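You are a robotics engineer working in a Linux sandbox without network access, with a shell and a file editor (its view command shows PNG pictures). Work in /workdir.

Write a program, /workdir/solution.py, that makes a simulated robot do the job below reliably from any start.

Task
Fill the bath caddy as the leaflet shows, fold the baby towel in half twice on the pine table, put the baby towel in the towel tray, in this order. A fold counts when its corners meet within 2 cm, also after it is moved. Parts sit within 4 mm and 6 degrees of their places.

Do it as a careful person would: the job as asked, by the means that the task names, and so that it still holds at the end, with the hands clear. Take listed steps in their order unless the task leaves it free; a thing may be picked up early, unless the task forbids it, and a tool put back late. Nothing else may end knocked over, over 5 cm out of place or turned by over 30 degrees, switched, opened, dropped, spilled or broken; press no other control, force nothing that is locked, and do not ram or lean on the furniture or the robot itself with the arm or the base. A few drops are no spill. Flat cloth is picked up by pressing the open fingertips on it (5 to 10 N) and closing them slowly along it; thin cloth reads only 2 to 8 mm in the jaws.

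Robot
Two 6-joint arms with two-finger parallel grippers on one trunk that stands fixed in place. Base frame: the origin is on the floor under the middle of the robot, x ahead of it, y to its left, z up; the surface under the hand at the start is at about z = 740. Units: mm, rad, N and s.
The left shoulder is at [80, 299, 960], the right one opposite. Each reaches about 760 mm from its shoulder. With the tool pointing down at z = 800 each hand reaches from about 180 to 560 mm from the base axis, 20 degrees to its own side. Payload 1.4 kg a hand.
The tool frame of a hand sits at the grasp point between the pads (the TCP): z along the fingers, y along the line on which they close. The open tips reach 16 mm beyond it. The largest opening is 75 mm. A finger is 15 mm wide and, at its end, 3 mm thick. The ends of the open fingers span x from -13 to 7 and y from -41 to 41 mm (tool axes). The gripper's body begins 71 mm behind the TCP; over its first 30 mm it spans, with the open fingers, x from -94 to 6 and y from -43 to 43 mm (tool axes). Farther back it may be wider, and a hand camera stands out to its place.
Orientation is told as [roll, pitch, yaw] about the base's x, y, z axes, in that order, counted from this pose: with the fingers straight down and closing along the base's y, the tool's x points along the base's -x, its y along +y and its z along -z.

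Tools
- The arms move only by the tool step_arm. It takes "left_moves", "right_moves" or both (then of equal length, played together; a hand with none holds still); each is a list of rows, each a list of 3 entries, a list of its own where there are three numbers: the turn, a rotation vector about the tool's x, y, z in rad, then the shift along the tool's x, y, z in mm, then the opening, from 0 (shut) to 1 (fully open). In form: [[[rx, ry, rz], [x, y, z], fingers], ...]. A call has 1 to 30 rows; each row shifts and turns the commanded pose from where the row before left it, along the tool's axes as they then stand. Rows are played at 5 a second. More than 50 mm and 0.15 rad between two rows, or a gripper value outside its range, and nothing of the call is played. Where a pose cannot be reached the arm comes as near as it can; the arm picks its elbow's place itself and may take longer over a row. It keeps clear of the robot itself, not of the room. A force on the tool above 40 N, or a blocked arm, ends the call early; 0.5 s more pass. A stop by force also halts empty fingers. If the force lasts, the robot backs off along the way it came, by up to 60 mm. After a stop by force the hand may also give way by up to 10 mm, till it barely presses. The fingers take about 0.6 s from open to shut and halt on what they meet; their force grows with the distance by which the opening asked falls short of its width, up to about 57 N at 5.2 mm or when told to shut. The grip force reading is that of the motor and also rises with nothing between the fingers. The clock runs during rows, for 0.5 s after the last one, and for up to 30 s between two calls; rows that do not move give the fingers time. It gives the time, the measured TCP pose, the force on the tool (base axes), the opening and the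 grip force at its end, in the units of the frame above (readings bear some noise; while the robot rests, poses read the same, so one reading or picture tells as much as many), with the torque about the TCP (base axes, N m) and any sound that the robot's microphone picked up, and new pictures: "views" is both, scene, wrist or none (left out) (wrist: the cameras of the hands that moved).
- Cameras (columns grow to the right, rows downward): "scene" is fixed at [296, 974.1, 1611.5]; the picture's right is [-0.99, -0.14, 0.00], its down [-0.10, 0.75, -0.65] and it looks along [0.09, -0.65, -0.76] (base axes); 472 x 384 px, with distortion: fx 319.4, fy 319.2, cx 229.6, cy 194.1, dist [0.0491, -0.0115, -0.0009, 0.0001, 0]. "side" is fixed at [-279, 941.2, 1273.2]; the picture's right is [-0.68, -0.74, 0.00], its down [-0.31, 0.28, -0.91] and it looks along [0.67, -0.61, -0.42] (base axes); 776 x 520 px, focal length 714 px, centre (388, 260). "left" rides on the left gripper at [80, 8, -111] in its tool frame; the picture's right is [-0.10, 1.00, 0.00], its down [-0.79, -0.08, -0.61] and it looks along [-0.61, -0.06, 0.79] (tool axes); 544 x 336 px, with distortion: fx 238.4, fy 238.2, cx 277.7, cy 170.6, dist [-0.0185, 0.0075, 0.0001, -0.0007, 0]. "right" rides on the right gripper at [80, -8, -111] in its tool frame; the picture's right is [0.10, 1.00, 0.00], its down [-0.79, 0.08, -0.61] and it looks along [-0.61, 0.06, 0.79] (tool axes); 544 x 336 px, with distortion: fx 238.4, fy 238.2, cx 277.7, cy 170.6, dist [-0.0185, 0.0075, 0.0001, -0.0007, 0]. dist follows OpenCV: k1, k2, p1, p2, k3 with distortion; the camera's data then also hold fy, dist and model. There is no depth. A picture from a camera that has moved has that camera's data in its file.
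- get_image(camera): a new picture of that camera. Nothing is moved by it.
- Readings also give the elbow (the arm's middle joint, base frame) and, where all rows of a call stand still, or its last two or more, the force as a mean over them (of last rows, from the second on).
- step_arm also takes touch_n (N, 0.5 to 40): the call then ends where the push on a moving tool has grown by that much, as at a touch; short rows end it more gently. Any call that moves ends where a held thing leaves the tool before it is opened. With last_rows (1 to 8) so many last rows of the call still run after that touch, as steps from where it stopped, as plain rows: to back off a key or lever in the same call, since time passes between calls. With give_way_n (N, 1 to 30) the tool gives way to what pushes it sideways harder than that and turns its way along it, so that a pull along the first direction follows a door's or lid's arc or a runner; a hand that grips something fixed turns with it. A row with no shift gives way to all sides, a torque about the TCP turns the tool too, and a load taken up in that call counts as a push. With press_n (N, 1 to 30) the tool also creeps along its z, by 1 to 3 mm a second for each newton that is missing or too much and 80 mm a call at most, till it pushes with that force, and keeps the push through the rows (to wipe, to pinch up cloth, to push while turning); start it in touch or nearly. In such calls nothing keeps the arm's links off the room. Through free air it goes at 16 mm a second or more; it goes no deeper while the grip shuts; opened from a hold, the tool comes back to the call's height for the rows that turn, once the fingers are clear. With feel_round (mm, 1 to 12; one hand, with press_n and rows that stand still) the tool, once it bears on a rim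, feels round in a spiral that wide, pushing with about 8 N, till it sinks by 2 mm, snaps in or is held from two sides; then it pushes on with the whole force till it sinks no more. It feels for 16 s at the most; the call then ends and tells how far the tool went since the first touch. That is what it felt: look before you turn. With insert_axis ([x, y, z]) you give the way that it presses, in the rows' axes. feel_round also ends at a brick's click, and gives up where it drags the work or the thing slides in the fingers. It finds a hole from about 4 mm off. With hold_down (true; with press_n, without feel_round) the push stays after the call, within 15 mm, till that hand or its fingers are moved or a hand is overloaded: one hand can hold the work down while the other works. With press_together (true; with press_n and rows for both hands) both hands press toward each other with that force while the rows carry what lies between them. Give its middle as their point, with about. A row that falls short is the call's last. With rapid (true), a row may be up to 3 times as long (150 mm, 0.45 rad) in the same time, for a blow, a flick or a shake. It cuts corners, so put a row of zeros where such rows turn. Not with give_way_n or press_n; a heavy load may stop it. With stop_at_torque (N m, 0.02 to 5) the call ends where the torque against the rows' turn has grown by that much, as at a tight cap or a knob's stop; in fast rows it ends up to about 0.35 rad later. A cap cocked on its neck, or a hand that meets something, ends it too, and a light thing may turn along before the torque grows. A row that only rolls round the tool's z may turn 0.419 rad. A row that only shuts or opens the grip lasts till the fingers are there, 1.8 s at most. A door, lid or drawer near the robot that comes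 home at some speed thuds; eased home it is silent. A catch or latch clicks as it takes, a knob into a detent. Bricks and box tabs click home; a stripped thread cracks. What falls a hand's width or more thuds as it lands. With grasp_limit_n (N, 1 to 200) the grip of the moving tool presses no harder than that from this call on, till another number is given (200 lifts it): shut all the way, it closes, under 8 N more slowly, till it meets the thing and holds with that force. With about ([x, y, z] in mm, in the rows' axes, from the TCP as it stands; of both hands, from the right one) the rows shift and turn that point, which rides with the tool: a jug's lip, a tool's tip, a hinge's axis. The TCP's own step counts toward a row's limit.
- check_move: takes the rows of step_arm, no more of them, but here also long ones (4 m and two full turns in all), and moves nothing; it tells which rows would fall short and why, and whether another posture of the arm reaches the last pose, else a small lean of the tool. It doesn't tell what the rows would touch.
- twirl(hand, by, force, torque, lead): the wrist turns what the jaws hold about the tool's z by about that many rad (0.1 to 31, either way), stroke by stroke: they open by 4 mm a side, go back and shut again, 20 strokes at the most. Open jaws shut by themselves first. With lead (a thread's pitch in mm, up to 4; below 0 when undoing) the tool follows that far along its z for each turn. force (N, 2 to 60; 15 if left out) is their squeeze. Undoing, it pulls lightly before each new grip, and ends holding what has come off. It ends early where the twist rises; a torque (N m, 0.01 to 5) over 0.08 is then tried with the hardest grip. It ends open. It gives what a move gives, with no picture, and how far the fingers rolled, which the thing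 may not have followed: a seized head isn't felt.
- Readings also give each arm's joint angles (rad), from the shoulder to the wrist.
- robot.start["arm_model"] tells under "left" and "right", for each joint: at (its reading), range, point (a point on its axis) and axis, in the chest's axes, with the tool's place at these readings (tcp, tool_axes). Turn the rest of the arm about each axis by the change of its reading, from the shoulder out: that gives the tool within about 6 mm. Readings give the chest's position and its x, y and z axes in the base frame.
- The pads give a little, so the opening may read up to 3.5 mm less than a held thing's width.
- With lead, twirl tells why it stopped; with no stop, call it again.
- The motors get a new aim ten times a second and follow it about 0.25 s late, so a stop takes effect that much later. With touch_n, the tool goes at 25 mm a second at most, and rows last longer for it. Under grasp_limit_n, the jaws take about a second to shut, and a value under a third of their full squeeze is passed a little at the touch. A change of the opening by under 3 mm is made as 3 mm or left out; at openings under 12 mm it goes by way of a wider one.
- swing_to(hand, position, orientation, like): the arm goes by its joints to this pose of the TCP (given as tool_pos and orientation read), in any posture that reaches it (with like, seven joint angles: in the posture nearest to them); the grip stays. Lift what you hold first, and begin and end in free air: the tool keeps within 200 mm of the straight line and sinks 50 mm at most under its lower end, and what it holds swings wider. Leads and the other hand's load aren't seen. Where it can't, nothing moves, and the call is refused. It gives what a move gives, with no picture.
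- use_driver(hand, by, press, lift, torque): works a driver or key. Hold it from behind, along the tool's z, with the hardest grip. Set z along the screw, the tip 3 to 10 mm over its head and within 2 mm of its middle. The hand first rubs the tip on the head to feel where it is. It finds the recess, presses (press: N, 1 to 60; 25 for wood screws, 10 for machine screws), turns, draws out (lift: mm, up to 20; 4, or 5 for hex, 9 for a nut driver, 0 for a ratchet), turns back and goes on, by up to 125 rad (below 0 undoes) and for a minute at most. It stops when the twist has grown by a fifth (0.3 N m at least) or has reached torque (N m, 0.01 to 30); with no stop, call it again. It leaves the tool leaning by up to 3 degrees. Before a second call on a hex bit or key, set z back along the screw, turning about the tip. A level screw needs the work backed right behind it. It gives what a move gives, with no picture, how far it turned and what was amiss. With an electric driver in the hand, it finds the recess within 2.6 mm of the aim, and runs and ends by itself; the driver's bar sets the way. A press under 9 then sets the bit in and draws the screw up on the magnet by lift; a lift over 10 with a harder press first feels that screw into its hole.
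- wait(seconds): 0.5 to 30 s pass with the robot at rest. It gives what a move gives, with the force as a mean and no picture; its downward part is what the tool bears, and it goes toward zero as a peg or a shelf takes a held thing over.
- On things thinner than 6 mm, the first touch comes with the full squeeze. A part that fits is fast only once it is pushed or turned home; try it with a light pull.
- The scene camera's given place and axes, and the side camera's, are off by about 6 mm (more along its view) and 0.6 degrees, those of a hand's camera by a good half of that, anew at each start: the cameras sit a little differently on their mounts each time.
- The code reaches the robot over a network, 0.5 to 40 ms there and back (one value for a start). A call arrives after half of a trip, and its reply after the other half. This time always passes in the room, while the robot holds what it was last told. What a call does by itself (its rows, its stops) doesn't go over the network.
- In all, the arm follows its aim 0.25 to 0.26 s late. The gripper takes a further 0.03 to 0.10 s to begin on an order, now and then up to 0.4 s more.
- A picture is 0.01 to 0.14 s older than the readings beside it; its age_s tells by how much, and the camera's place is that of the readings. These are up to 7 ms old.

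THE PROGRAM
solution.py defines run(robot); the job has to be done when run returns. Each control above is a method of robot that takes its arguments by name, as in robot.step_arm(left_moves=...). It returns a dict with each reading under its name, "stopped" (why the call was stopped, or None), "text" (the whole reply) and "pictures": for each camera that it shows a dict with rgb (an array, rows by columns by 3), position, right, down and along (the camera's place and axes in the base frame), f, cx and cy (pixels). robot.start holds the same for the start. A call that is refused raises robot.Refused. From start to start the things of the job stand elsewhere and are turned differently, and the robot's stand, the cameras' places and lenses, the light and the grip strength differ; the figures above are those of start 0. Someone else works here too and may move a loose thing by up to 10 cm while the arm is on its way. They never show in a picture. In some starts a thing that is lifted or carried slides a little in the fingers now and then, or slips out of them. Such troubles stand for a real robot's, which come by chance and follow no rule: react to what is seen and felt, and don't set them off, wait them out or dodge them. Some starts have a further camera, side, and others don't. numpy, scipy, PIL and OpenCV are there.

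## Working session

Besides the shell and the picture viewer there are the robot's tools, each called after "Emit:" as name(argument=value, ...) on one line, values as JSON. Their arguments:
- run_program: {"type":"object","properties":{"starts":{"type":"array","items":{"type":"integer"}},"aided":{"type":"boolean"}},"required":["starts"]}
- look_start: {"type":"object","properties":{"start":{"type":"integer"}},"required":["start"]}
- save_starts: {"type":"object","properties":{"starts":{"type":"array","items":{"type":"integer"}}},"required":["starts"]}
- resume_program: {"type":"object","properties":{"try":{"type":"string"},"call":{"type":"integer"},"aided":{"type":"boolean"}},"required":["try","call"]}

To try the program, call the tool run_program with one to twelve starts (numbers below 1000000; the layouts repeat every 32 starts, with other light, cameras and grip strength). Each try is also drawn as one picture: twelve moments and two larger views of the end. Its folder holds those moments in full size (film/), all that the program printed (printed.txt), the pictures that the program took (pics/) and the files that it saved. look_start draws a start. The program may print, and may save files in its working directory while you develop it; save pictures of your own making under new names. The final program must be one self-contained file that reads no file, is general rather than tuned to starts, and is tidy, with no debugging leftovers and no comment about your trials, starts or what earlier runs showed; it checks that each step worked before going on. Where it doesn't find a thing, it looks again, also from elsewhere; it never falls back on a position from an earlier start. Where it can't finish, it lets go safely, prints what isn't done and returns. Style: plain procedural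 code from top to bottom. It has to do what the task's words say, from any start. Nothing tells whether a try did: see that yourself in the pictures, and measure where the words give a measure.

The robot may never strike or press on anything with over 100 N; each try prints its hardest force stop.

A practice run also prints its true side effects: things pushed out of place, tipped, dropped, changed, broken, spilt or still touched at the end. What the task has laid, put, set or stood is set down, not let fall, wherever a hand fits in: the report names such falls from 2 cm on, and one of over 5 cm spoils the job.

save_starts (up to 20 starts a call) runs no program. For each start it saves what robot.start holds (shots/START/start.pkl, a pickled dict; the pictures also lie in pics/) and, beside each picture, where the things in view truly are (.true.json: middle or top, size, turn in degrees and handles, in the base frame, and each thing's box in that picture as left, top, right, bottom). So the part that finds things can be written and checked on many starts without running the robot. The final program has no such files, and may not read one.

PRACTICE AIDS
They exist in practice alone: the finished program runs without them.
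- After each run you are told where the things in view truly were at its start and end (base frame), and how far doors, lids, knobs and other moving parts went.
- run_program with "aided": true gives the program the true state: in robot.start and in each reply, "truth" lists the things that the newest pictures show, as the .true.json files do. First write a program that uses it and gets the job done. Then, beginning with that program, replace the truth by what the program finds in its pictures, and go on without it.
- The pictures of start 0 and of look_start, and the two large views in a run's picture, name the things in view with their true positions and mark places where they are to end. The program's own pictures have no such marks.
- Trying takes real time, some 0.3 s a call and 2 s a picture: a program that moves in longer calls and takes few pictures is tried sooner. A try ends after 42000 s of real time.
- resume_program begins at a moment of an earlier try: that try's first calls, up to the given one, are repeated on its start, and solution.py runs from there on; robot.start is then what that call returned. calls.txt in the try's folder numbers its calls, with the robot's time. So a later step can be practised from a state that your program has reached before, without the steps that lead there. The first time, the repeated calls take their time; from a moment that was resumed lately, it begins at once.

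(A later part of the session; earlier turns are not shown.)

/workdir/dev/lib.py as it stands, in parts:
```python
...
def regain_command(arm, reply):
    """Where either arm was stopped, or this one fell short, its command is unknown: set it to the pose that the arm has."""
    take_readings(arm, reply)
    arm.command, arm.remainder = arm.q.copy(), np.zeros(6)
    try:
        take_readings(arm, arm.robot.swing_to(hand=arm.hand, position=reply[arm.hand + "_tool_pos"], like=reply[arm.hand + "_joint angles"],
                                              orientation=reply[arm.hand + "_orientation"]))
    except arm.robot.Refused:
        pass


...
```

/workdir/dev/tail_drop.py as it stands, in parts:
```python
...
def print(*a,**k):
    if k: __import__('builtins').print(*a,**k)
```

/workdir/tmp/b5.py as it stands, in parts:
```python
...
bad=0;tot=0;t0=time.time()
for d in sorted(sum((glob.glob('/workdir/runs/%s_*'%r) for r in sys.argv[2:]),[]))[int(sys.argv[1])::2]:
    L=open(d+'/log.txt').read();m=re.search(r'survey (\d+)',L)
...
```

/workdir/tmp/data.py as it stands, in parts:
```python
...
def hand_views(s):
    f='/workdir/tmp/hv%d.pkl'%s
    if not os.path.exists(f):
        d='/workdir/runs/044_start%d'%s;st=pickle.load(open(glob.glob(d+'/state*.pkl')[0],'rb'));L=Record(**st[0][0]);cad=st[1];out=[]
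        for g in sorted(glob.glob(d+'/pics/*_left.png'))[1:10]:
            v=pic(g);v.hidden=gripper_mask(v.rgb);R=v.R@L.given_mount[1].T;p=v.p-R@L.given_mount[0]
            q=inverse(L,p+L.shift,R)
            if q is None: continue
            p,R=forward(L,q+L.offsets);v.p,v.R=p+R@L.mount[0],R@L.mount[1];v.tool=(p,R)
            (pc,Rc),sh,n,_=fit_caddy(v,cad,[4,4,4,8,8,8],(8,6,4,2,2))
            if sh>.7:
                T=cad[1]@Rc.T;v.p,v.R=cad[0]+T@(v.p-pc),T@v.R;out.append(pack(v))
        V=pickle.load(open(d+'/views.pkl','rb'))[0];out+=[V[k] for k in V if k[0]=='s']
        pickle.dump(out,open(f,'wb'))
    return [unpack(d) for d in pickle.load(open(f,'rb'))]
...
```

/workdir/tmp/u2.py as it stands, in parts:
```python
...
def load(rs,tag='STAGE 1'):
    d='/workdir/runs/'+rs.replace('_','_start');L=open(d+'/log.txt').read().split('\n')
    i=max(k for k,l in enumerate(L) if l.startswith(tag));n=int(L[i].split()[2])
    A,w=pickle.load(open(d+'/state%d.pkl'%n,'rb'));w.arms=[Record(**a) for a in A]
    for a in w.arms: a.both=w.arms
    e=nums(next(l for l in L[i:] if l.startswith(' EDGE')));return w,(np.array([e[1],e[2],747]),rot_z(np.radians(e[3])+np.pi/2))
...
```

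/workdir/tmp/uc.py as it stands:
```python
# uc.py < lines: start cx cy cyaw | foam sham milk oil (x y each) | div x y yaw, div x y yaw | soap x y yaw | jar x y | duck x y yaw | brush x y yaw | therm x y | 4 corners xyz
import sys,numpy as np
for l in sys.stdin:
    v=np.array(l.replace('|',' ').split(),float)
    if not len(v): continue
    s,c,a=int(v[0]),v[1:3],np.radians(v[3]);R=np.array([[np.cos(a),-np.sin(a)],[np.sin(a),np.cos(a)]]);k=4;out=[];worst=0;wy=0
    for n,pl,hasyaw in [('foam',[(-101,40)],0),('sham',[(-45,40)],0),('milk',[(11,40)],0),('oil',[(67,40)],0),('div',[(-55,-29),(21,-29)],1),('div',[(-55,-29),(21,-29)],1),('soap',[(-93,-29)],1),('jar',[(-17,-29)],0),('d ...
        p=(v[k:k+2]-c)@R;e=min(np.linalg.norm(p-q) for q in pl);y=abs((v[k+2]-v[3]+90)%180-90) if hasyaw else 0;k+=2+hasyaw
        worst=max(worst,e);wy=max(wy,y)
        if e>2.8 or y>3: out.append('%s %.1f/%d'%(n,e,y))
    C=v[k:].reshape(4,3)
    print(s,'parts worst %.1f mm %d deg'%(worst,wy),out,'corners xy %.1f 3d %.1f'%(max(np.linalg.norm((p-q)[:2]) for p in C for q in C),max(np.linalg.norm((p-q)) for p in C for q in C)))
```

View /workdir/tmp/a.png

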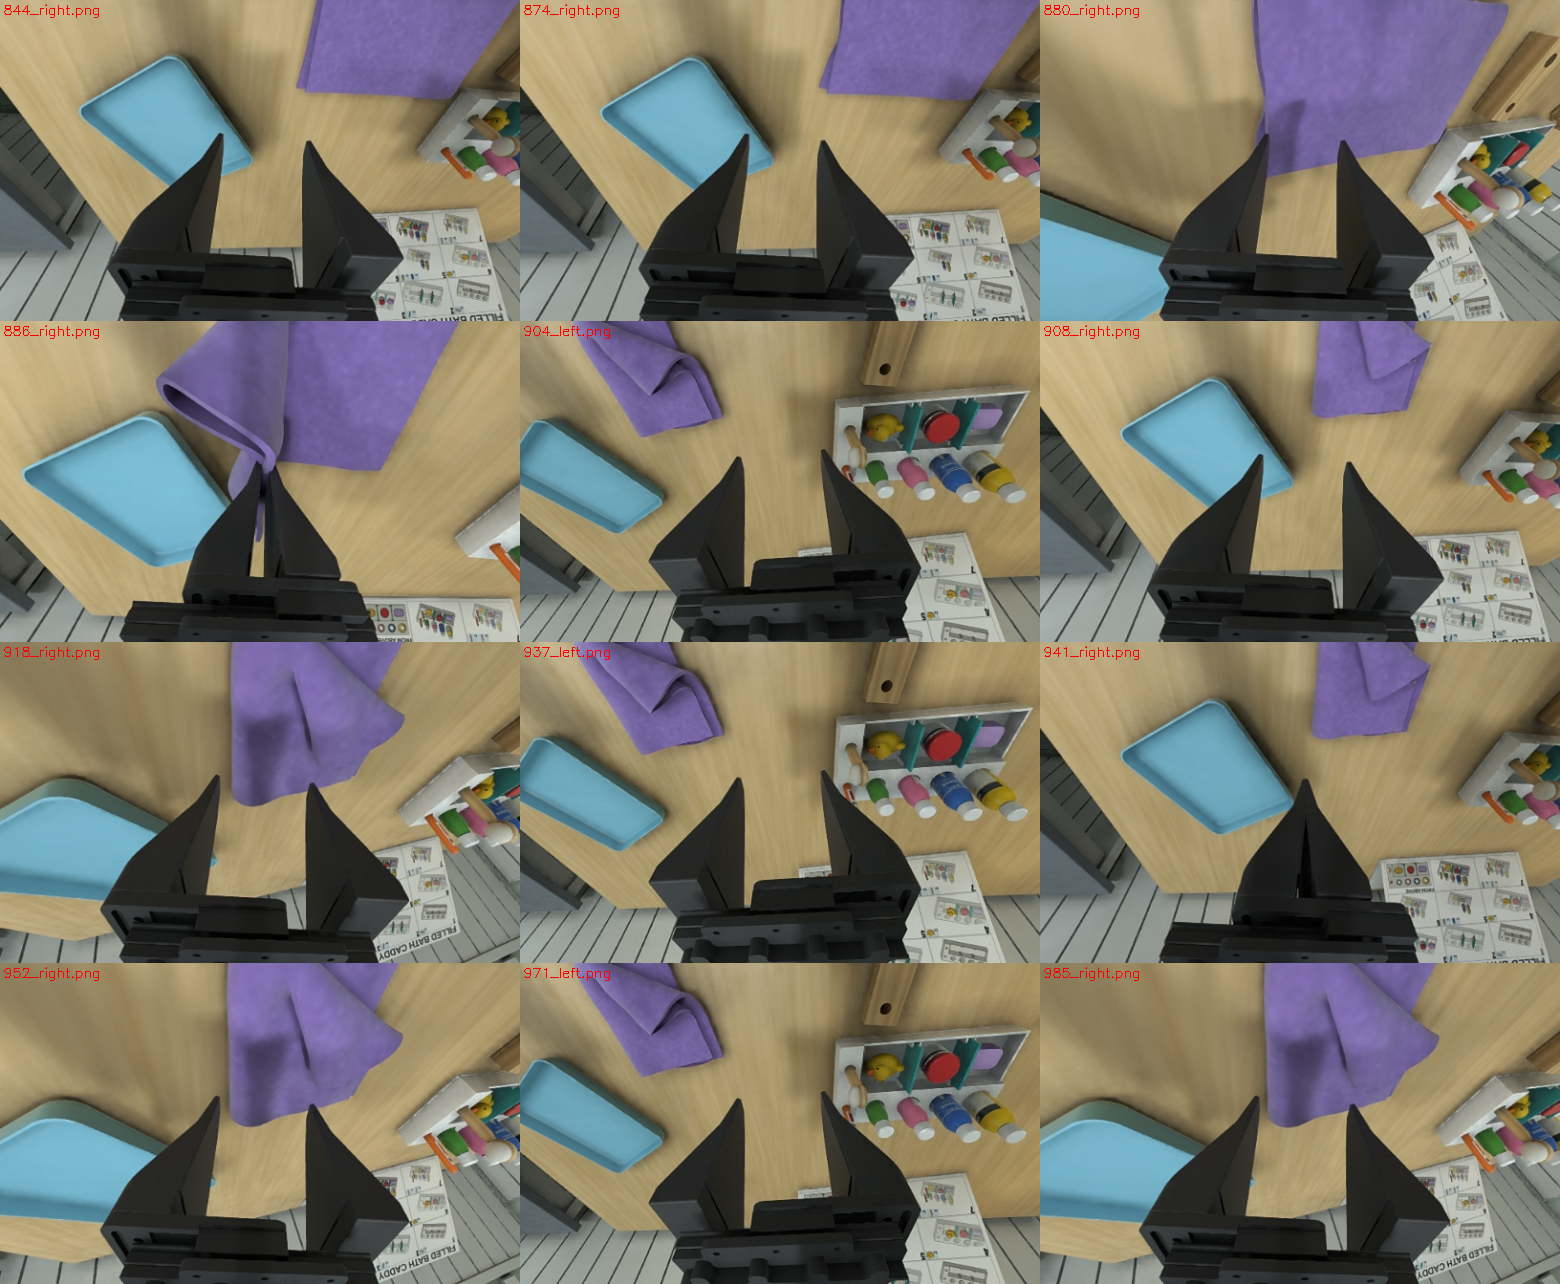

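```bash
cd /workdir
cat dev/spyt.py dev/tail_t.py dev/tail_lt.py; grep -l "not caught" runs/1[0-4]*/log.txt runs/1[0-4]*/printed.txt 2>/dev/null | tr '\n' ' '
```

```text
# ---- dev logging for the towel
import functools,traceback
G.last=None;G.keep=True
def tw(T): return next((t for t in T if t['name']=='baby towel'),None)
def snap(tag,cam=None):
    T=G.robot.get_image(camera=cam or ('side' if 'side' in G.robot.start['pictures'] or G.side else 'scene'))['truth'];t=tw(T) or tw(G.robot.get_image(camera='scene')['truth'])
    G.T={x['name']:x for x in T}
    if t is None: P('SNAP',tag,'unseen');return
    c=np.array(t['own_corners'],float);G.c=c;G.t=t
    P('SNAP',tag,mark(G.robot),c.ravel().astype(int),t['top_z'],t.get('lies_open'));return c
G.side=False
def _edge(r,views,edge,half,*a):
    t=tw(G.truth)
    if r is None or t is None: P(' EDGE',G.robot.n,None if r is None else (r[0][0],r[1]));return
    (p,R),h=r;c=placed(np.array(t['own_corners'],float),invert((p,R)))
    P(' EDGE',G.robot.n,p[:2],'yaw %.1f half %.1f'%(np.degrees(wrap(yaw_of(R),np.pi/2)),h),'moved',placed(p,invert(edge))[:2],'true',[(k,int(round(x[0])),int(round(x[1]))) for k,x in enumerate(c) if abs(x[0])<50])
spy('see_edge',_edge)
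spy('see_towel',lambda r,*a:P(' BOX',G.robot.n,r.frame[0][:2],'%.1f'%np.degrees(yaw_of(r.frame[1])),r.size,r.folds))
def _tray(r,*a):
    t=next((t for t in G.truth if t['name']=='towel tray'),None)
    if t and 'top' not in t: P(t);t['top']=t['centre']
    if t and not hasattr(G,'tray0'): G.tray0=np.array(t['top'],float)
    P('TRAY',G.robot.n,r[0][:2],'yaw %.1f'%np.degrees(yaw_of(r[1])),t and (r[0][:2]-t['top'][:2],round(np.degrees(wrap(yaw_of(r[1])-np.radians(t['yaw']+90),np.pi)),1)))
spy('tray_in',lambda r,*a:_tray(r) if r else P('TRAY none',G.robot.n))
def _press(r,arms,poses,d): G.press=[(a.hand[0],-miss(a,*p,PINCH),p[1][:2,2]*100) for a,p in zip(arms,poses)]
spy('press_on',lambda r,arms,poses,d,inside=0:(_press(r,arms,poses,d),np.any(inside) and P('TUCK',np.linalg.norm(inside))))
def _take(r,world,hold,*a): P(' GRIP',G.robot.n,[a.width for a in hold.arms],np.round(hold.asides,2).tolist(),hold.arms[0].hand[0],'s%.2f'%hold.start[3],'d%s'%sys._getframe(2).f_locals.get('draw','') if len(hold.arms)==1 else '','c%.1f'%hold.cost,G.press);snap('grip')
spy('take_edge',_take)
spy('release',None,lambda arms,o:P(' pre',mark(G.robot)))
def _glide(r,arms,paths,**k): G.last=[(a.hand[0],a.width,-miss(a,*path[-1],PINCH),path[-1][1][:2,2]*100) for a,path in zip(arms,paths)]
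spy('glide',_glide)
def _carry(r,*a,**k): P(' CARRY',G.robot.n,G.last);snap('carry')
G.quiet=False
spy('carry',lambda r,*a,**k:None if G.quiet else _carry(r))
spy('free_place',lambda r,w,n:P(' lane',r[0][:2],placed(r[0],invert(n))[:2]))
def rel(tag):
    c=snap(tag);e=c[0]-c[3] if tag=='flat' else None
    P('REL',tag,((c[:3]-c[3])[:,:2]).ravel().astype(int) if tag!='fold1' else np.r_[(c[0]-c[3])[:2],(c[1]-c[2])[:2]].astype(int),'z',(c[:,2]-740).astype(int),'max %.0f'%(max(np.linalg.norm((a-b)[:2]) for a in c for b in c) if tag!='fold1' else max(np.linalg.norm((c[0]-c[3])[:2]),np.linalg.norm((c[1]-c[2])[:2]))))
def true_world(robot,cad):
    T=robot.get_image(camera='scene')['truth'];things=leaflet_parts();N={'soap':'baby soap','duck':'little duck','thermometer':'bath thermometer','hairbrush':'baby hairbrush'}
    divs=[t for t in T if t['name']=='caddy divider'];D={t['name']:t for t in T}
    for th in things:
        t=(divs.pop() if divs else None) if 'divider' in th.name else D.get(N.get(th.name,th.name))
        if t:
            R=rot_z(np.radians(t['yaw']));th.pose=(np.array([*t['centre'][:2],t['foot_top_z'][0]],float)-(R[:,0]*3 if 'brush' in th.name else 0),R)
    return Record(caddy=cad,things=things,leaflet=None,stands={t.name:(t.pose,[t.stand]) for t in things if t.stand and t.pose},doubted=False,tray=None,stood=[])
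def auto(robot,table):
    p=np.r_[robot.start['left_tool_pos'],robot.start['right_tool_pos']];best=None
    for run,n in table:
        r,L,Rt=resume(robot,run,n);d=np.linalg.norm(np.r_[forward(as_drawn(L),L.q)[0],forward(as_drawn(Rt),Rt.q)[0]]-p)
        if best is None or d<best[0]: best=(d,r,L,Rt,run,n)
    P('resumed',round(best[0],1),best[4:]);G.robot=best[1];G.side=True
    try: G.robot.get_image(camera='side')
    except Exception: G.side=False
    G.robot.extra.arms=list(best[2:4]);G.keep=True
    return best[1:4]
def in_tray(tag):
    T=G.robot.get_image(camera='scene')['truth'];trs=[x for x in T if x['name']=='towel tray'] or [G.T.get('towel tray')];tr=trs[0];t=G.t
    if tr is None: return P('notray')
    at=np.array(tr.get('top') or tr['centre'],float);yaw=tr['yaw']+90
    F=(at,rot_z(wrap(np.radians(yaw),np.pi)));b=placed(np.array(t['corners'],float),invert(F));c=placed(G.c,invert(F))
    P('TRAYFIT',tag,'box',b[:,:2].min(0).astype(int),b[:,:2].max(0).astype(int),'centre',placed(np.array(t['centre']),invert(F)).astype(int),'rel',(c[:3]-c[3])[:,:2].astype(int).ravel(),'tray moved',(at-G.tray0)[:2],'' if 'top' in tr else trs)
def _stage(k):
    def before(world,towel): P('STAGE',k,mark(G.robot));G.n0=G.robot.n
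    def after(r,world,towel):
        rel(['fold1','fold2','tray'][k])
        if k==2 and G.t: in_tray('end');P('INTRAY',mark(G.robot))
    spy(['fold_away','fold_aside','put_in_tray'][k],after,before)
for k in range(3): _stage(k)
spy('see_in_tray',lambda r,*a:P('ENDS',G.robot.n,np.round([r or 0],1)))
spy('stroke_top',lambda r,*a:(P(' stroke',G.stroke),rel('jog'),in_tray('jog')))
spy('let_towel_go',lambda r,w:snap('after'),lambda w:(P('TROUBLE',G.robot.n,sys.exc_info()[1]),snap('trouble')))
spy('fold_and_put_away',None,lambda w:(setattr(G,'thing',None),snap('flat')))
spy('release',None,lambda *a:setattr(G,'stroke',G.last))
spy('corner_offset',lambda r,view,edge,side,s:tw(G.truth) and P(' CORNER',G.robot.n,r[:2],min((((np.array(c)-placed(np.array([0,side*130,0]),edge)-r)[:2]) for c in tw(G.truth)['own_corners']),key=np.linalg.norm)))
def variant(table):
    f='/workdir/tmp/variant.txt';k=int(open(f).read());open(f,'w').write(str(k+1));P('VARIANT',table[k%len(table)]);return table[k%len(table)]

def _bodies(tag):
    snap(tag);T={x['name']:x for x in G.robot.get_image(camera='scene')['truth']}
    P(' BODIES',[(k,np.round(v.get('centre') or v.get('top'),0)[:2].tolist(),v.get('yaw')) for k,v in T.items() if k=='bath caddy' or 'block' in k or 'brush' in k])
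spy('caught_at',lambda r,*a:P('CAUGHT',G.robot.n,r and r[0][:2]))
def _lev(r,arm,*a): _bodies('levered');P(' LEVER',G.lev)
spy('lever_out',_lev,lambda *a:(setattr(G,'lev',[]),P('LEVER',mark(G.robot))))
_f2=follow
def follow(*t,**k):
    r=_f2(*t,**k)
    if sys._getframe(1).f_code.co_name=='lever_out':
        l=sys._getframe(1).f_locals;G.lev.append((t[0][0].width,placed(PINCH,tool_pose(t[0][0]))-l['pinch'],r['left_force'][2],r['left_ft_torque'][0]))
    return r
spy('slide',lambda r,*a:_bodies('slid'))

def run(robot):
    robot=Counted(robot);G.robot=robot;L,Rt,cad=setup(robot);robot.arms=[L,Rt];robot.cap=450
    world=robot.extra=true_world(robot,cad);world.arms=[L,Rt];world.folds=0;world.eased=False
    try: fold_and_put_away(world)
    except Exception: P(traceback.format_exc()[-400:])
    except Cap: P('Error: CAP')

def _begin(world): G.robot.arms=world.arms;G.robot.extra=world
spy('calibrate_arms',None,_begin)
def fill_caddy(*a): pass
_run=run
def run(robot):
    robot=G.robot=Counted(robot);robot.cap=900
    try: _run(robot)
    except Exception: P(traceback.format_exc()[-600:])
    except Cap: P('Error: CAP')
    robot.cap=1e9;P('OVER',robot.n)
runs/119_start51/log.txt runs/119_start71/log.txt runs/119_start51/printed.txt runs/119_start71/printed.txt runs/142_start1055/printed.txt 
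```

```bash
cd /workdir; cat dev/common.py; grep -v '^END' runs/138_start*3/log.txt | grep -A40 'STAGE 0' | cut -d: -f2- | cut -c1-200 | head -40; ls runs | grep -E '^13[4-8]' | tr '\n' ' '
```

```text
import pickle,time,sys,json
sys.path.insert(0,'/workdir/tmp')
np.set_printoptions(precision=1,suppress=True,linewidth=220)
_f=open('log.txt','w')
def P(*a): print(*a,file=_f,flush=True)
def TR(robot,cam='scene'):
    r=robot.get_image(camera=cam);return {t['name']:t for t in r['truth']}
def save_state(robot,L,Rt,extra=None):
    pickle.dump(([{k:v for k,v in vars(a).items() if k not in('robot','both')} for a in(L,Rt)],extra),open('state.pkl','wb'))
def load_state(robot,path):
    d,extra=pickle.load(open(path,'rb'));[x.setdefault('tilt',np.eye(3)) for x in d];return Record(robot=robot,**d[0]),Record(robot=robot,**d[1]),extra
def setup(robot):
    L,Rt=new_arms(robot)
    swing(Rt,motors_for(Rt,[300,-330,1000],tool_axes(0,.1)))
    cad=find_caddy(L);cad=calibrate(L,cad,[100,100,300],8)
    swing(L,motors_for(L,[200,600,1000],tool_axes(1.1,0)))
    c2=calibrate(Rt,cad,[.5,.5,2],7)
    swing(Rt,motors_for(Rt,[300,-330,1000],tool_axes(0,.1)))
    return L,Rt,cad
def corners(robot,cam='side'):
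    t=TR(robot,cam)['baby towel'];return np.array(t['own_corners'],float)
def jac(arm):
    p,R,points,axes=chain(arm,arm.q);return np.vstack([np.cross(axes,p-points).T,axes.T])
class Cap(BaseException): pass
class Counted:
    cap=1e9
    def __init__(s,r,n=0): s.r=r;s.n=n;s.start=r.start;s.Refused=r.Refused;s.arms=None;s.extra=None
    def __getattr__(s,k):
        f=getattr(s.r,k)
        def g(**kw):
            if s.n>s.cap: raise Cap()
            s.n+=1;s.last=f(**kw);return s.last
        return g
def mark(robot):
    pickle.dump(([{k:v for k,v in vars(a).items() if k not in('robot','both')} for a in robot.arms],Record(**{k:v for k,v in vars(robot.extra).items() if k!='arms'})),open('state%d.pkl'%robot.n,'wb'));return robot.n
def resume(robot,run,n):
    import os
    robot=Counted(robot,n);f='/workdir/runs/%s/state%d.pkl'%(run,n)
    L,Rt,robot.extra=load_state(robot,f if os.path.exists(f) else '/workdir/runs/%s/state.pkl'%run);robot.arms=L.both=Rt.both=[L,Rt];return robot,L,Rt
134_start263 134_start264 134_start265 134_start275 134_start277 134_start278 134_start284 134_start287 134_start295 134_start296 134_start307 134_start319 135_start300 135_start301 135_start302 135_start303 135_start304 135_start305 135_start306 135_start308 135_start309 135_start310 135_start311 135_start339 136_start312 136_start313 136_start314 136_start315 136_start316 136_start317 136_start318 136_start321 136_start324 136_start325 136_start339 136_start351 137_start352 137_start354 137_start355 137_start358 137_start359 137_start360 137_start361 137_start362 137_start363 137_start367 137_start371 137_start375 138_start384 138_start386 138_start387 138_start390 138_start393 138_start394 138_start396 138_start397 138_start398 138_start400 138_start401 138_start402 
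```

```bash
cd /workdir/tmp; python3 ts.py 136,137,138 | cut -c1-230; for s in 134_start287 134_start319 136_start351; do echo $s; grep -A9 'STAGE 1' ../runs/$s/log.txt | grep -E 'GRIP|EDGE|TUCK' | cut -c1-220; done
```

```text
312 L(-1 7)R(5 12) | r4.8 (-2 5)(6 7)(2 -5) =13 | r8.7 (-3 1)(4 4)(6 -14) =18 | j (-3 1)(5 2)(9 -11) =17
313 L(0 6)R(8 16) | r3.6 (0 5)(7 4)(-1 -7) =14 | r8.6 (-2 2)(6 4)(5 -13) =16 | j (-2 1)(6 2)(8 -10) =15
314 L(-9 4)R(2 10) | r5.1 (-9 4)(-5 7)(-7 -5) =12 | r8.4 (-10 -1)(-4 3)(8 -19) =25 | j (-10 0)(-4 1)(11 -10) =23
315 L(-8 13)R(7 20) | r4.1 (-7 8)(3 5)(-1 -3) =13 | r8.5 (-7 4)(4 4)(7 -14) =23 | j (-7 0)(5 2)(11 -11) =22
316 
317 L(-4 7)R(4 13) | r4.5 (-4 7)(0 13)(0 4) =13 | r8.5 (-7 0)(-4 12)(8 -7) =22 | j (-7 1)(-4 1)(9 -3)z28 =17
318 L(-8 11)R(5 16) | r3.9 (-9 10)(4 13)(1 5) =13 | r8.8 (-10 5)(3 13)(9 -4) =20 | j (-10 3)(3 6)(11 -2) =22
321 L(-5 6)R(2 9) | r5.2 (-5 6)(-1 7)(-4 -8) =15 | r8.1 (-6 1)(-2 4)(6 -19) =24 | j (-6 0)(-1 2)(10 -13) =21 TROUBLE 125 stopped in row 11 (left hand): the force on the tool passe
324 L(-2 5)R(4 11) | r5.1 (-3 4)(6 9)(3 -4) =13 | r8.8 (-4 0)(3 6)(7 -11) =18 | j (-3 1)(5 2)(11 -9) =17
325 L(-6 6)R(5 12) | r5.0 (-6 4)(-4 8)(-8 -4) =13 | r8.1 (-6 2)(-4 6)(-2 -11) =17 | j (-6 1)(-3 3)(1 -6) =10 TROUBLE 101 stopped in row 9 (left hand): the force on the tool passed
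339 L(-5 10)R(6 13) | r5.3 (-6 9)(-5 7)(-8 -2) =11 | r8.4 (-6 5)(-4 5)(5 -13) =21 | j (-7 1)(-5 3)(7 -9) =17
351 L(-8 8)R(2 16) | r4.0 (-8 8)(3 10)(1 0) =12 | r8.7 (-10 1)(2 11)(6 -4) =16 | j (-10 0)(-2 3)(7 -1) =17
352 L(3 3)R(6 10) | r4.8 (2 3)(9 5)(5 -10) =16 | r8.4 (0 0)(7 5)(13 -17) =22 | j (0 1)(5 3)(14 -10) =18
354 L(-5 11)R(10 20) | r3.9 (-4 9)(2 16)(-4 8) =16 | r8.7 (-6 3)(-1 10)(0 -6) =16 | j (-6 1)(-3 9)(2 -7) =16 | j (-6 1)(-5 2)(4 -2) =10
355 L(4 2)R(5 7) | r4.4 (4 2)(15 10)(11 -3) =18 | r10.1 (3 -1)(16 9)(18 -9) =20 | j (4 0)(16 6)(20 -5) =21
358 L(-1 2)R(5 6) | r4.3 (-1 2)(10 13)(4 2) =16 | r10.6 (-1 2)(10 17)(13 0) =19 | j (-1 2)(10 9)(14 0) =15
359 L(0 3)R(2 8) | r5.1 (-1 4)(5 7)(3 -6) =13 | r8.7 (-2 -2)(3 2)(16 -20) =25 | j (-4 1)(3 2)(18 -11) =24
360 L(-5 12)R(9 17) | r4.8 (-5 11)(-3 12)(-16 9) =18 | r4.8 (-8 9)(-6 10)(-17 4) =17 | r8.5 (-6 10)(-4 15)(-6 -2) =17 | j (-8 8)(-5 9)(-5 -1) =11 | j (-7 5)(-6 6)(-4 0) =9
361 L(-2 4)R(3 9) | r6.3 (-2 4)(0 6)(-3 -8) =14 | r8.2 (-3 0)(-2 3)(5 -18) =22 | j (-4 1)(-2 3)(8 -16) =21
362 L(0 8)R(4 14) | l3.8 (1 8)(9 2)(3 -5) =13 | r8.2 (-1 7)(9 5)(8 -11) =20 | j (-2 2)(7 3)(10 -7) =15
363 
367 L(-1 3)R(4 9) | r4.7 (-1 4)(4 10)(1 -2) =13 | r8.8 (-2 -2)(2 6)(7 -13) =19 | j (-3 1)(2 2)(8 -8)z27 =14
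371 L(1 7)R(8 13) | r5.3 (0 7)(3 11)(-5 -1) =14 | r8.5 (-3 3)(-1 10)(2 -10) =20 | j (-4 2)(-4 9)(5 -10) =21 | j (-3 1)(-4 2)(6 -7) =13
375 L(-5 9)R(14 17) | r4.9 (-6 9)(-6 17)(-21 9) =22 | r7.4 (-6 4)(-9 17)(-8 -1) =19 | j (-5 2)(-10 2)(-8 -5)z30 =10
384 L(-4 10)R(7 17) | r4.2 (-4 9)(-5 19)(-12 12) =20 | r8.4 (-5 5)(-8 15)(-7 -2) =17 | j (-6 1)(-7 2)(-6 -7)z29 =9
386 L(-1 10)R(14 16) | r6.0 (0 10)(5 8)(-11 3) =17 | r8.5 (-4 5)(2 6)(1 -12) =19 | j (-3 1)(2 2)(3 -10) =13
387 L(-2 17)R(17 28) | r6.1 (-2 16)(9 4)(-7 6) =16 | r8.5 (-1 12)(8 6)(3 -8) =21 | j (-1 10)(7 8)(4 -8) =19
390 L(-6 14)R(15 24) | r4.8 (-6 12)(3 10)(-14 11) =18 | r8.5 (-6 11)(-1 16)(-2 -1) =17 | j (-8 7)(-1 8)(-2 1) =11
393 
394 L(-2 8)R(4 13) | l3.9 (-1 9)(2 11)(0 1) =11 | r9.0 (-3 4)(0 7)(4 -10) =18 | j (-2 0)(1 2)(7 -9) =13
396 L(-5 11)R(8 20) | r5.6 (-4 8)(2 18)(-1 10) =18 | r9.2 (-7 4)(-2 16)(5 0) =18 | j (-5 -3)(-2 2)(5 0)z31 =11
397 L(-1 8)R(10 18) | r3.8 (-1 8)(-2 12)(-9 2) =12 | r8.4 (-3 3)(-4 8)(-2 -8) =16 | j (-3 1)(-5 2)(0 -9)z27 =12
398 L(-3 10)R(12 18) | r6.4 (-3 9)(-1 8)(-10 -3) =14 | r8.6 (-4 3)(0 6)(0 -13) =19 | j (-4 1)(1 2)(2 -11) =14
400 L(0 10)R(13 20) | r5.0 (2 9)(4 4)(-5 -5) =16 | r8.7 (0 4)(4 4)(3 -13) =17 | j (-1 1)(3 2)(5 -11) =13
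401 L(-2 1)R(3 7) | r6.1 (-1 1)(-7 9)(-8 -5) =14 | r8.6 (-3 -1)(-7 6)(1 -14) =22 | j (-3 1)(-6 2)(6 -9) =16
402 L(2 -2)R(2 3) | l3.9 (2 -1)(5 21)(3 8) =22 | r9.9 (0 0)(5 18)(9 1) =19 | j (1 0)(4 5)(11 0)z28 =11
134_start287
 EDGE 138 [384.9 -19.3] yaw 7.5 half 83.3 moved [ 7.5 -3.3] true [(1, 9, -90), (2, -11, -76)]
 EDGE 144 [380.6 -23.6] yaw 2.0 half 83.3 moved [-3.6  4.9] true [(1, 21, -93), (2, 1, -81)]
 GRIP 147 [5.5] [-0.05] r s0.40 d220 c0.2 [('r', array([-0.9, -1.2, -1.7]), array([ 3.7, 39. ]))]
 EDGE 152 [386.   34.5] yaw 0.2 half 80.4 moved [-2.2  8.1] true [(0, -7, 85), (3, 3, 93)]
134_start319
 EDGE 144 [384.3 -15.2] yaw 5.4 half 84.3 moved [ 3.7 -0.5] true [(1, 8, -92), (2, -9, -82)]
 EDGE 150 [385.7 -15.7] yaw 3.6 half 84.3 moved [-0.6 -1.3] true [(1, 11, -90), (2, -5, -81)]
 GRIP 153 [5.3] [-0.05] r s0.40 d220 c0.2 [('r', array([-1.7, -0.1, -0.1]), array([ 2.6, 39.1]))]
 EDGE 158 [367.9  35.9] yaw 5.3 half 84.1 moved [ -1.4 -11.6] true [(0, 0, 86), (3, 10, 94)]
136_start351
 EDGE 903 [367.8 -17. ] yaw 1.2 half 83.7 moved [3.4 0.4] true [(1, 10, -90), (2, -6, -88)]
 EDGE 909 [369.3 -18.7] yaw 0.4 half 83.7 moved [-1.7 -1.6] true [(1, 13, -89), (2, -3, -87)]
 GRIP 912 [4.0] [0.0] r s0.40 d220 c0.0 [('r', array([-2.7, -0.5, -2.1]), array([-0.2, 38.9]))]
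 EDGE 917 [382.7  38.1] yaw -3.4 half 82.3 moved [-4.3 16.1] true [(0, -1, 82), (3, 7, 91)]
```

```bash
cd /workdir/runs; cat > /workdir/tmp/f2p.py <<'P'
# f2p.py RUN: pictures taken with cloth in the jaws at the top of fold 2 (single hand), found by camera height/tool
import sys,glob,json,cv2,numpy as np,os
out=[]
for d in sorted(sum([glob.glob('/workdir/runs/%s_*'%r) for r in sys.argv[1].split(',')],[])):
    fs=sorted(glob.glob(d+'/pics/*_right.png')+glob.glob(d+'/pics/*_left.png'),key=lambda f:int(os.path.basename(f).split('_')[0]))[-(90 if '1055' in d else 30):]
    c=[]
    for f in fs:
        j=json.load(open(f[:-4]+'.json'));im=cv2.imread(f).astype(int);p=im[165:185,255:300];pur=((p[...,0]>p[...,1]*1.25+4)&(p[...,2]>p[...,1]*1.05)).mean()
        dark=(im[200:230,240:310].max(2)<60).mean()
        if dark>.6 and j['position'][2]<1010: c.append(f)
    print(os.path.basename(d),[os.path.basename(x) for x in c]);out+=c[-1:]
ims=[cv2.putText(cv2.imread(f)[:260,110:470].copy(),f.split('start')[1][:4],(3,250),0,.6,(0,0,255),2) for f in out]
while len(ims)%4: ims.append(ims[0]*0)
cv2.imwrite('/workdir/tmp/a.png',np.vstack([np.hstack(ims[i:i+4]) for i in range(0,len(ims),4)]))
P
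python3 /workdir/tmp/f2p.py 142
```

```text
142_start1048 ['725_right.png', '728_left.png', '730_right.png', '763_right.png', '802_right.png']
142_start1049 ['837_right.png', '842_right.png', '875_right.png', '914_right.png']
142_start1050 ['750_right.png', '753_left.png', '755_right.png', '788_right.png', '827_right.png']
142_start1051 ['865_right.png', '870_right.png', '903_right.png', '941_right.png']
142_start1052 ['775_right.png', '778_left.png', '780_right.png', '814_right.png']
142_start1053 ['791_right.png', '794_left.png', '796_right.png', '830_right.png', '868_right.png']
142_start1054 ['774_right.png', '777_left.png', '780_right.png', '813_right.png', '852_right.png']
142_start1055 ['819_right.png', '822_left.png', '824_right.png', '886_right.png']
142_start1056 ['861_right.png', '866_right.png', '899_right.png', '938_right.png']
142_start1057 ['938_right.png', '941_left.png', '943_right.png', '977_right.png', '1015_right.png']
142_start1058 ['761_right.png', '764_left.png', '766_right.png', '800_right.png', '839_right.png']
142_start1059 ['748_right.png', '751_left.png', '753_right.png', '787_right.png', '826_right.png']
```

View /workdir/tmp/a.png

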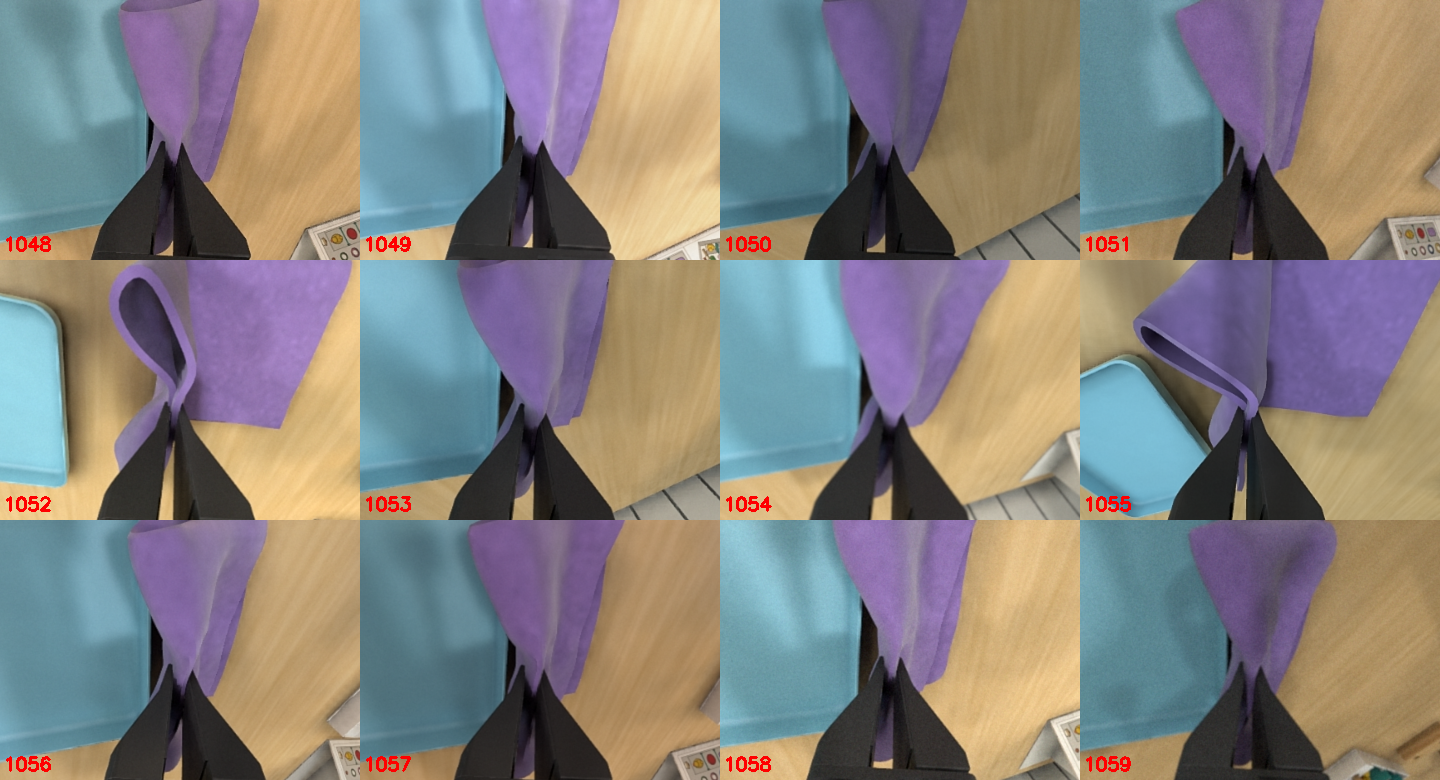

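```bash
cd /workdir/tmp; python3 - <<'P'
s=open('f2p.py').read()
s=s.replace("print(os.path.basename(d),[os.path.basename(x) for x in c]);out+=c[-1:]","n=[int(os.path.basename(x).split('_')[0]) for x in c];out+=[x for k,x in enumerate(c) if k and n[k]-n[k-1]>20][:1]")
s=s.replace("[:260,110:470]","[:230,140:400]").replace("(3,250)","(3,222)").replace("%4","%6").replace("i+4","i+6").replace("len(ims),4","len(ims),6")
open('f2p.py','w').write(s)
P
python3 f2p.py 141,142
```

```text
(no output)
```

View /workdir/tmp/a.png

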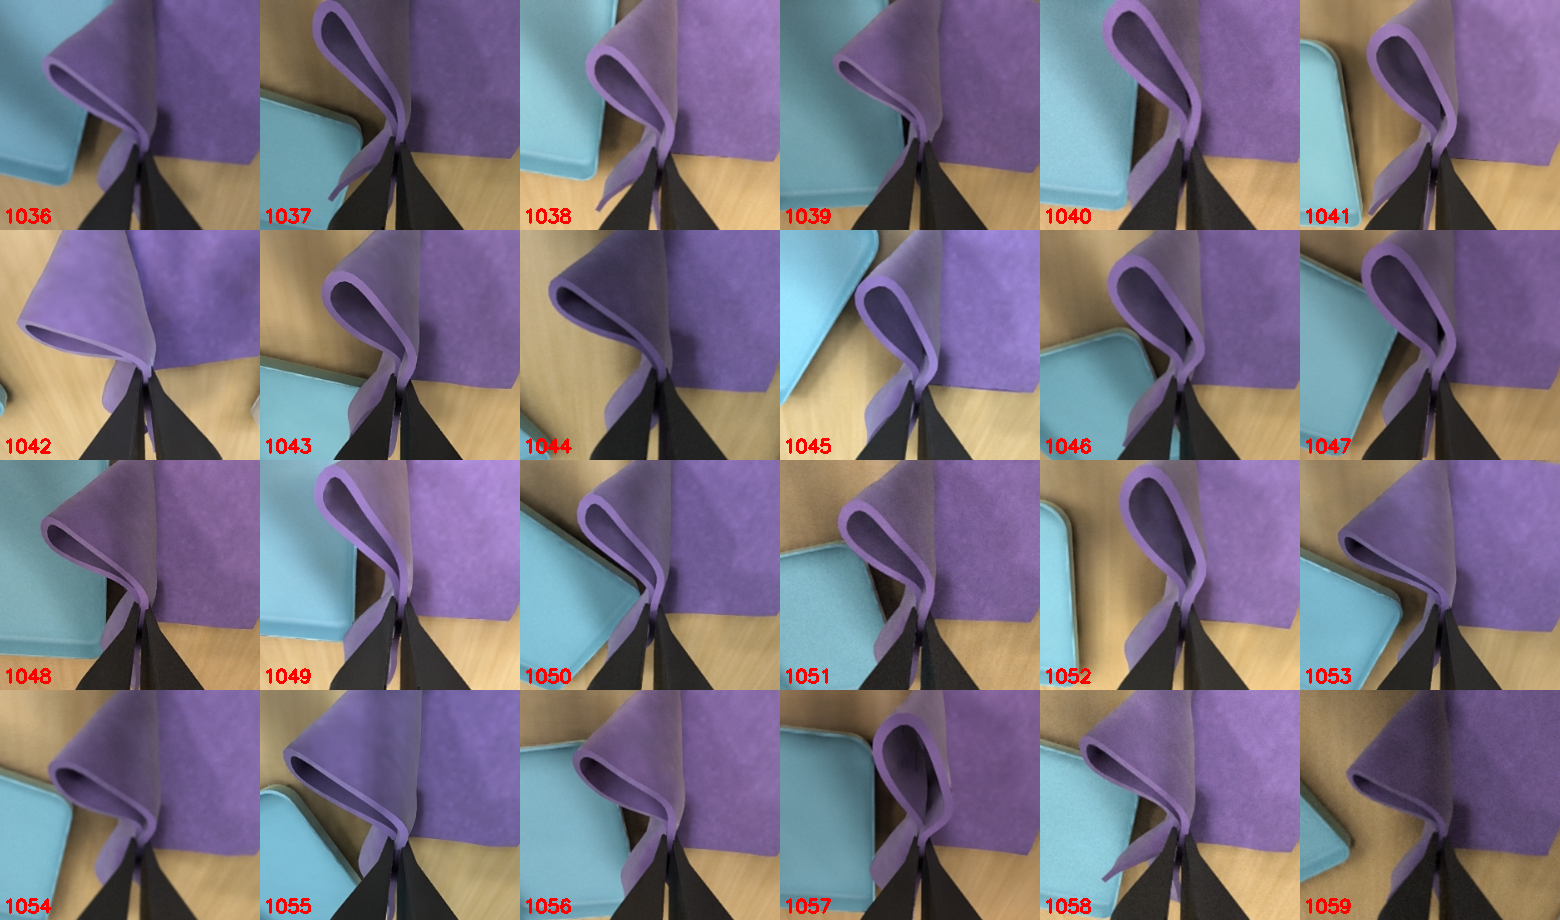

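```bash
cd /workdir/runs/142_start1057/pics; ls *.png | sort -n | awk -F_ '$1>70 && $1<330' | sed 's/.png//' | tr '\n' ' '; python3 - <<'P'
import glob,json,os,numpy as np
fs=sorted(glob.glob('*_left.json'),key=lambda f:int(f.split('_')[0]))
print([(f.split('_')[0],np.round(json.load(open(f))['position']).astype(int).tolist()) for f in fs if 85<int(f.split('_')[0])<330])
P
```

```text
072_left 077_left 082_left 087_right 092_left 096_right 101_left 106_right 136_left 141_right 145_left 150_right 179_left 183_right 188_left 192_right 227_left 231_right 235_left 239_right 245_left 248_left 251_left 255_left 259_left 262_left 265_left 272_left 288_left 291_left 294_left 297_left 301_left 305_left 308_left 311_left 314_left [('092', [185, 282, 1110]), ('101', [308, 218, 1096]), ('136', [185, 282, 1110]), ('145', [306, 218, 1097]), ('179', [185, 282, 1109]), ('188', [307, 217, 1097]), ('227', [184, 283, 1110]), ('235', [307, 217, 1096]), ('245', [223, 427, 1015]), ('248', [223, 426, 966]), ('251', [221, 423, 927]), ('255', [223, 422, 897]), ('259', [223, 420, 941]), ('262', [404, 376, 1014]), ('265', [402, 378, 952]), ('272', [403, 381, 934]), ('288', [404, 379, 966]), ('291', [196, 464, 1016]), ('294', [195, 464, 968]), ('297', [195, 466, 927]), ('301', [192, 465, 898]), ('305', [192, 462, 943]), ('308', [411, 302, 1013]), ('311', [411, 306, 950]), ('314', [412, 307, 933])]
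```

```bash
cd /workdir/runs/142_start1057/pics; python3 - <<'P'
import cv2,numpy as np
ims=[cv2.resize(cv2.imread(f'{n}_left.png')[0:200,100:400],None,fx=1.3,fy=1.3) for n in (101,145,188,235)]
im2=[cv2.resize(cv2.imread(f'{n}_right.png')[0:200,244:544],None,fx=1.3,fy=1.3) for n in (106,150,192,239)]
cv2.imwrite('/workdir/tmp/a.png',np.vstack([np.hstack(ims),np.hstack(im2)]))
P
cd /workdir/runs; for d in 13[136]_start*; do n=${d##*start}; l=$((n%32)); if [ $l = 1 -o $l = 4 -o $l = 5 ]; then echo "== $d L$l"; if [ -f $d/log.txt ]; then grep -E '^(CAUGHT|TROUBLE)' $d/log.txt | cut -c1-70 | tr '\n' ';'; else grep towel $d/printed.txt | cut -c27-80| tr '\n' ';'; fi; echo; fi; done
```

```text
== 131_start161 L1
CAUGHT 112 [478.8 183.4];CAUGHT 157 None;CAUGHT 180 None;
== 131_start165 L5
CAUGHT 88 [415.  195.3];CAUGHT 133 None;CAUGHT 156 None;
== 131_start193 L1
CAUGHT 112 [476.7 184.5];TROUBLE 119 the cloth was not pinched up;TROUBLE 132 the arms fell short of their goal;CAUGHT 153 [477.  184.5];CAUGHT 198 None;CAUGHT 221 None;
== 131_start197 L5
CAUGHT 88 [412.5 195.3];TROUBLE 101 stopped in row 5 (left hand): the force on the tool passed;CAUGHT 135 None;CAUGHT 158 None;TROUBLE 204 the arms fell short of their goal;
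== 131_start225 L1
CAUGHT 88 [480.3 185.6];CAUGHT 133 None;CAUGHT 156 None;
== 131_start97 L1
CAUGHT 88 [479. 185.];TROUBLE 101 stopped in row 4 (left hand): the held thing left the tool;TROUBLE 114 the arms fell short of their goal;CAUGHT 135 [478.7 185. ];CAUGHT 180 None;CAUGHT 203 None;
== 133_start1025 L1
he towel lies folded in the tray. Not done: nothing.;
== 133_start1028 L4
he towel lies folded in the tray. Not done: nothing.;
== 133_start1029 L5
he towel lies folded in the tray. Not done: nothing.;
== 136_start321 L1
CAUGHT 112 [477.7 184.2];TROUBLE 125 stopped in row 11 (left hand): the force on the tool passe;CAUGHT 159 None;CAUGHT 789 None;
== 136_start324 L4
CAUGHT 88 None;CAUGHT 705 [244.2 186.2];CAUGHT 751 None;
== 136_start325 L5
CAUGHT 88 [410.  195.7];TROUBLE 101 stopped in row 9 (left hand): the force on the tool passed;CAUGHT 135 None;CAUGHT 672 None;
```

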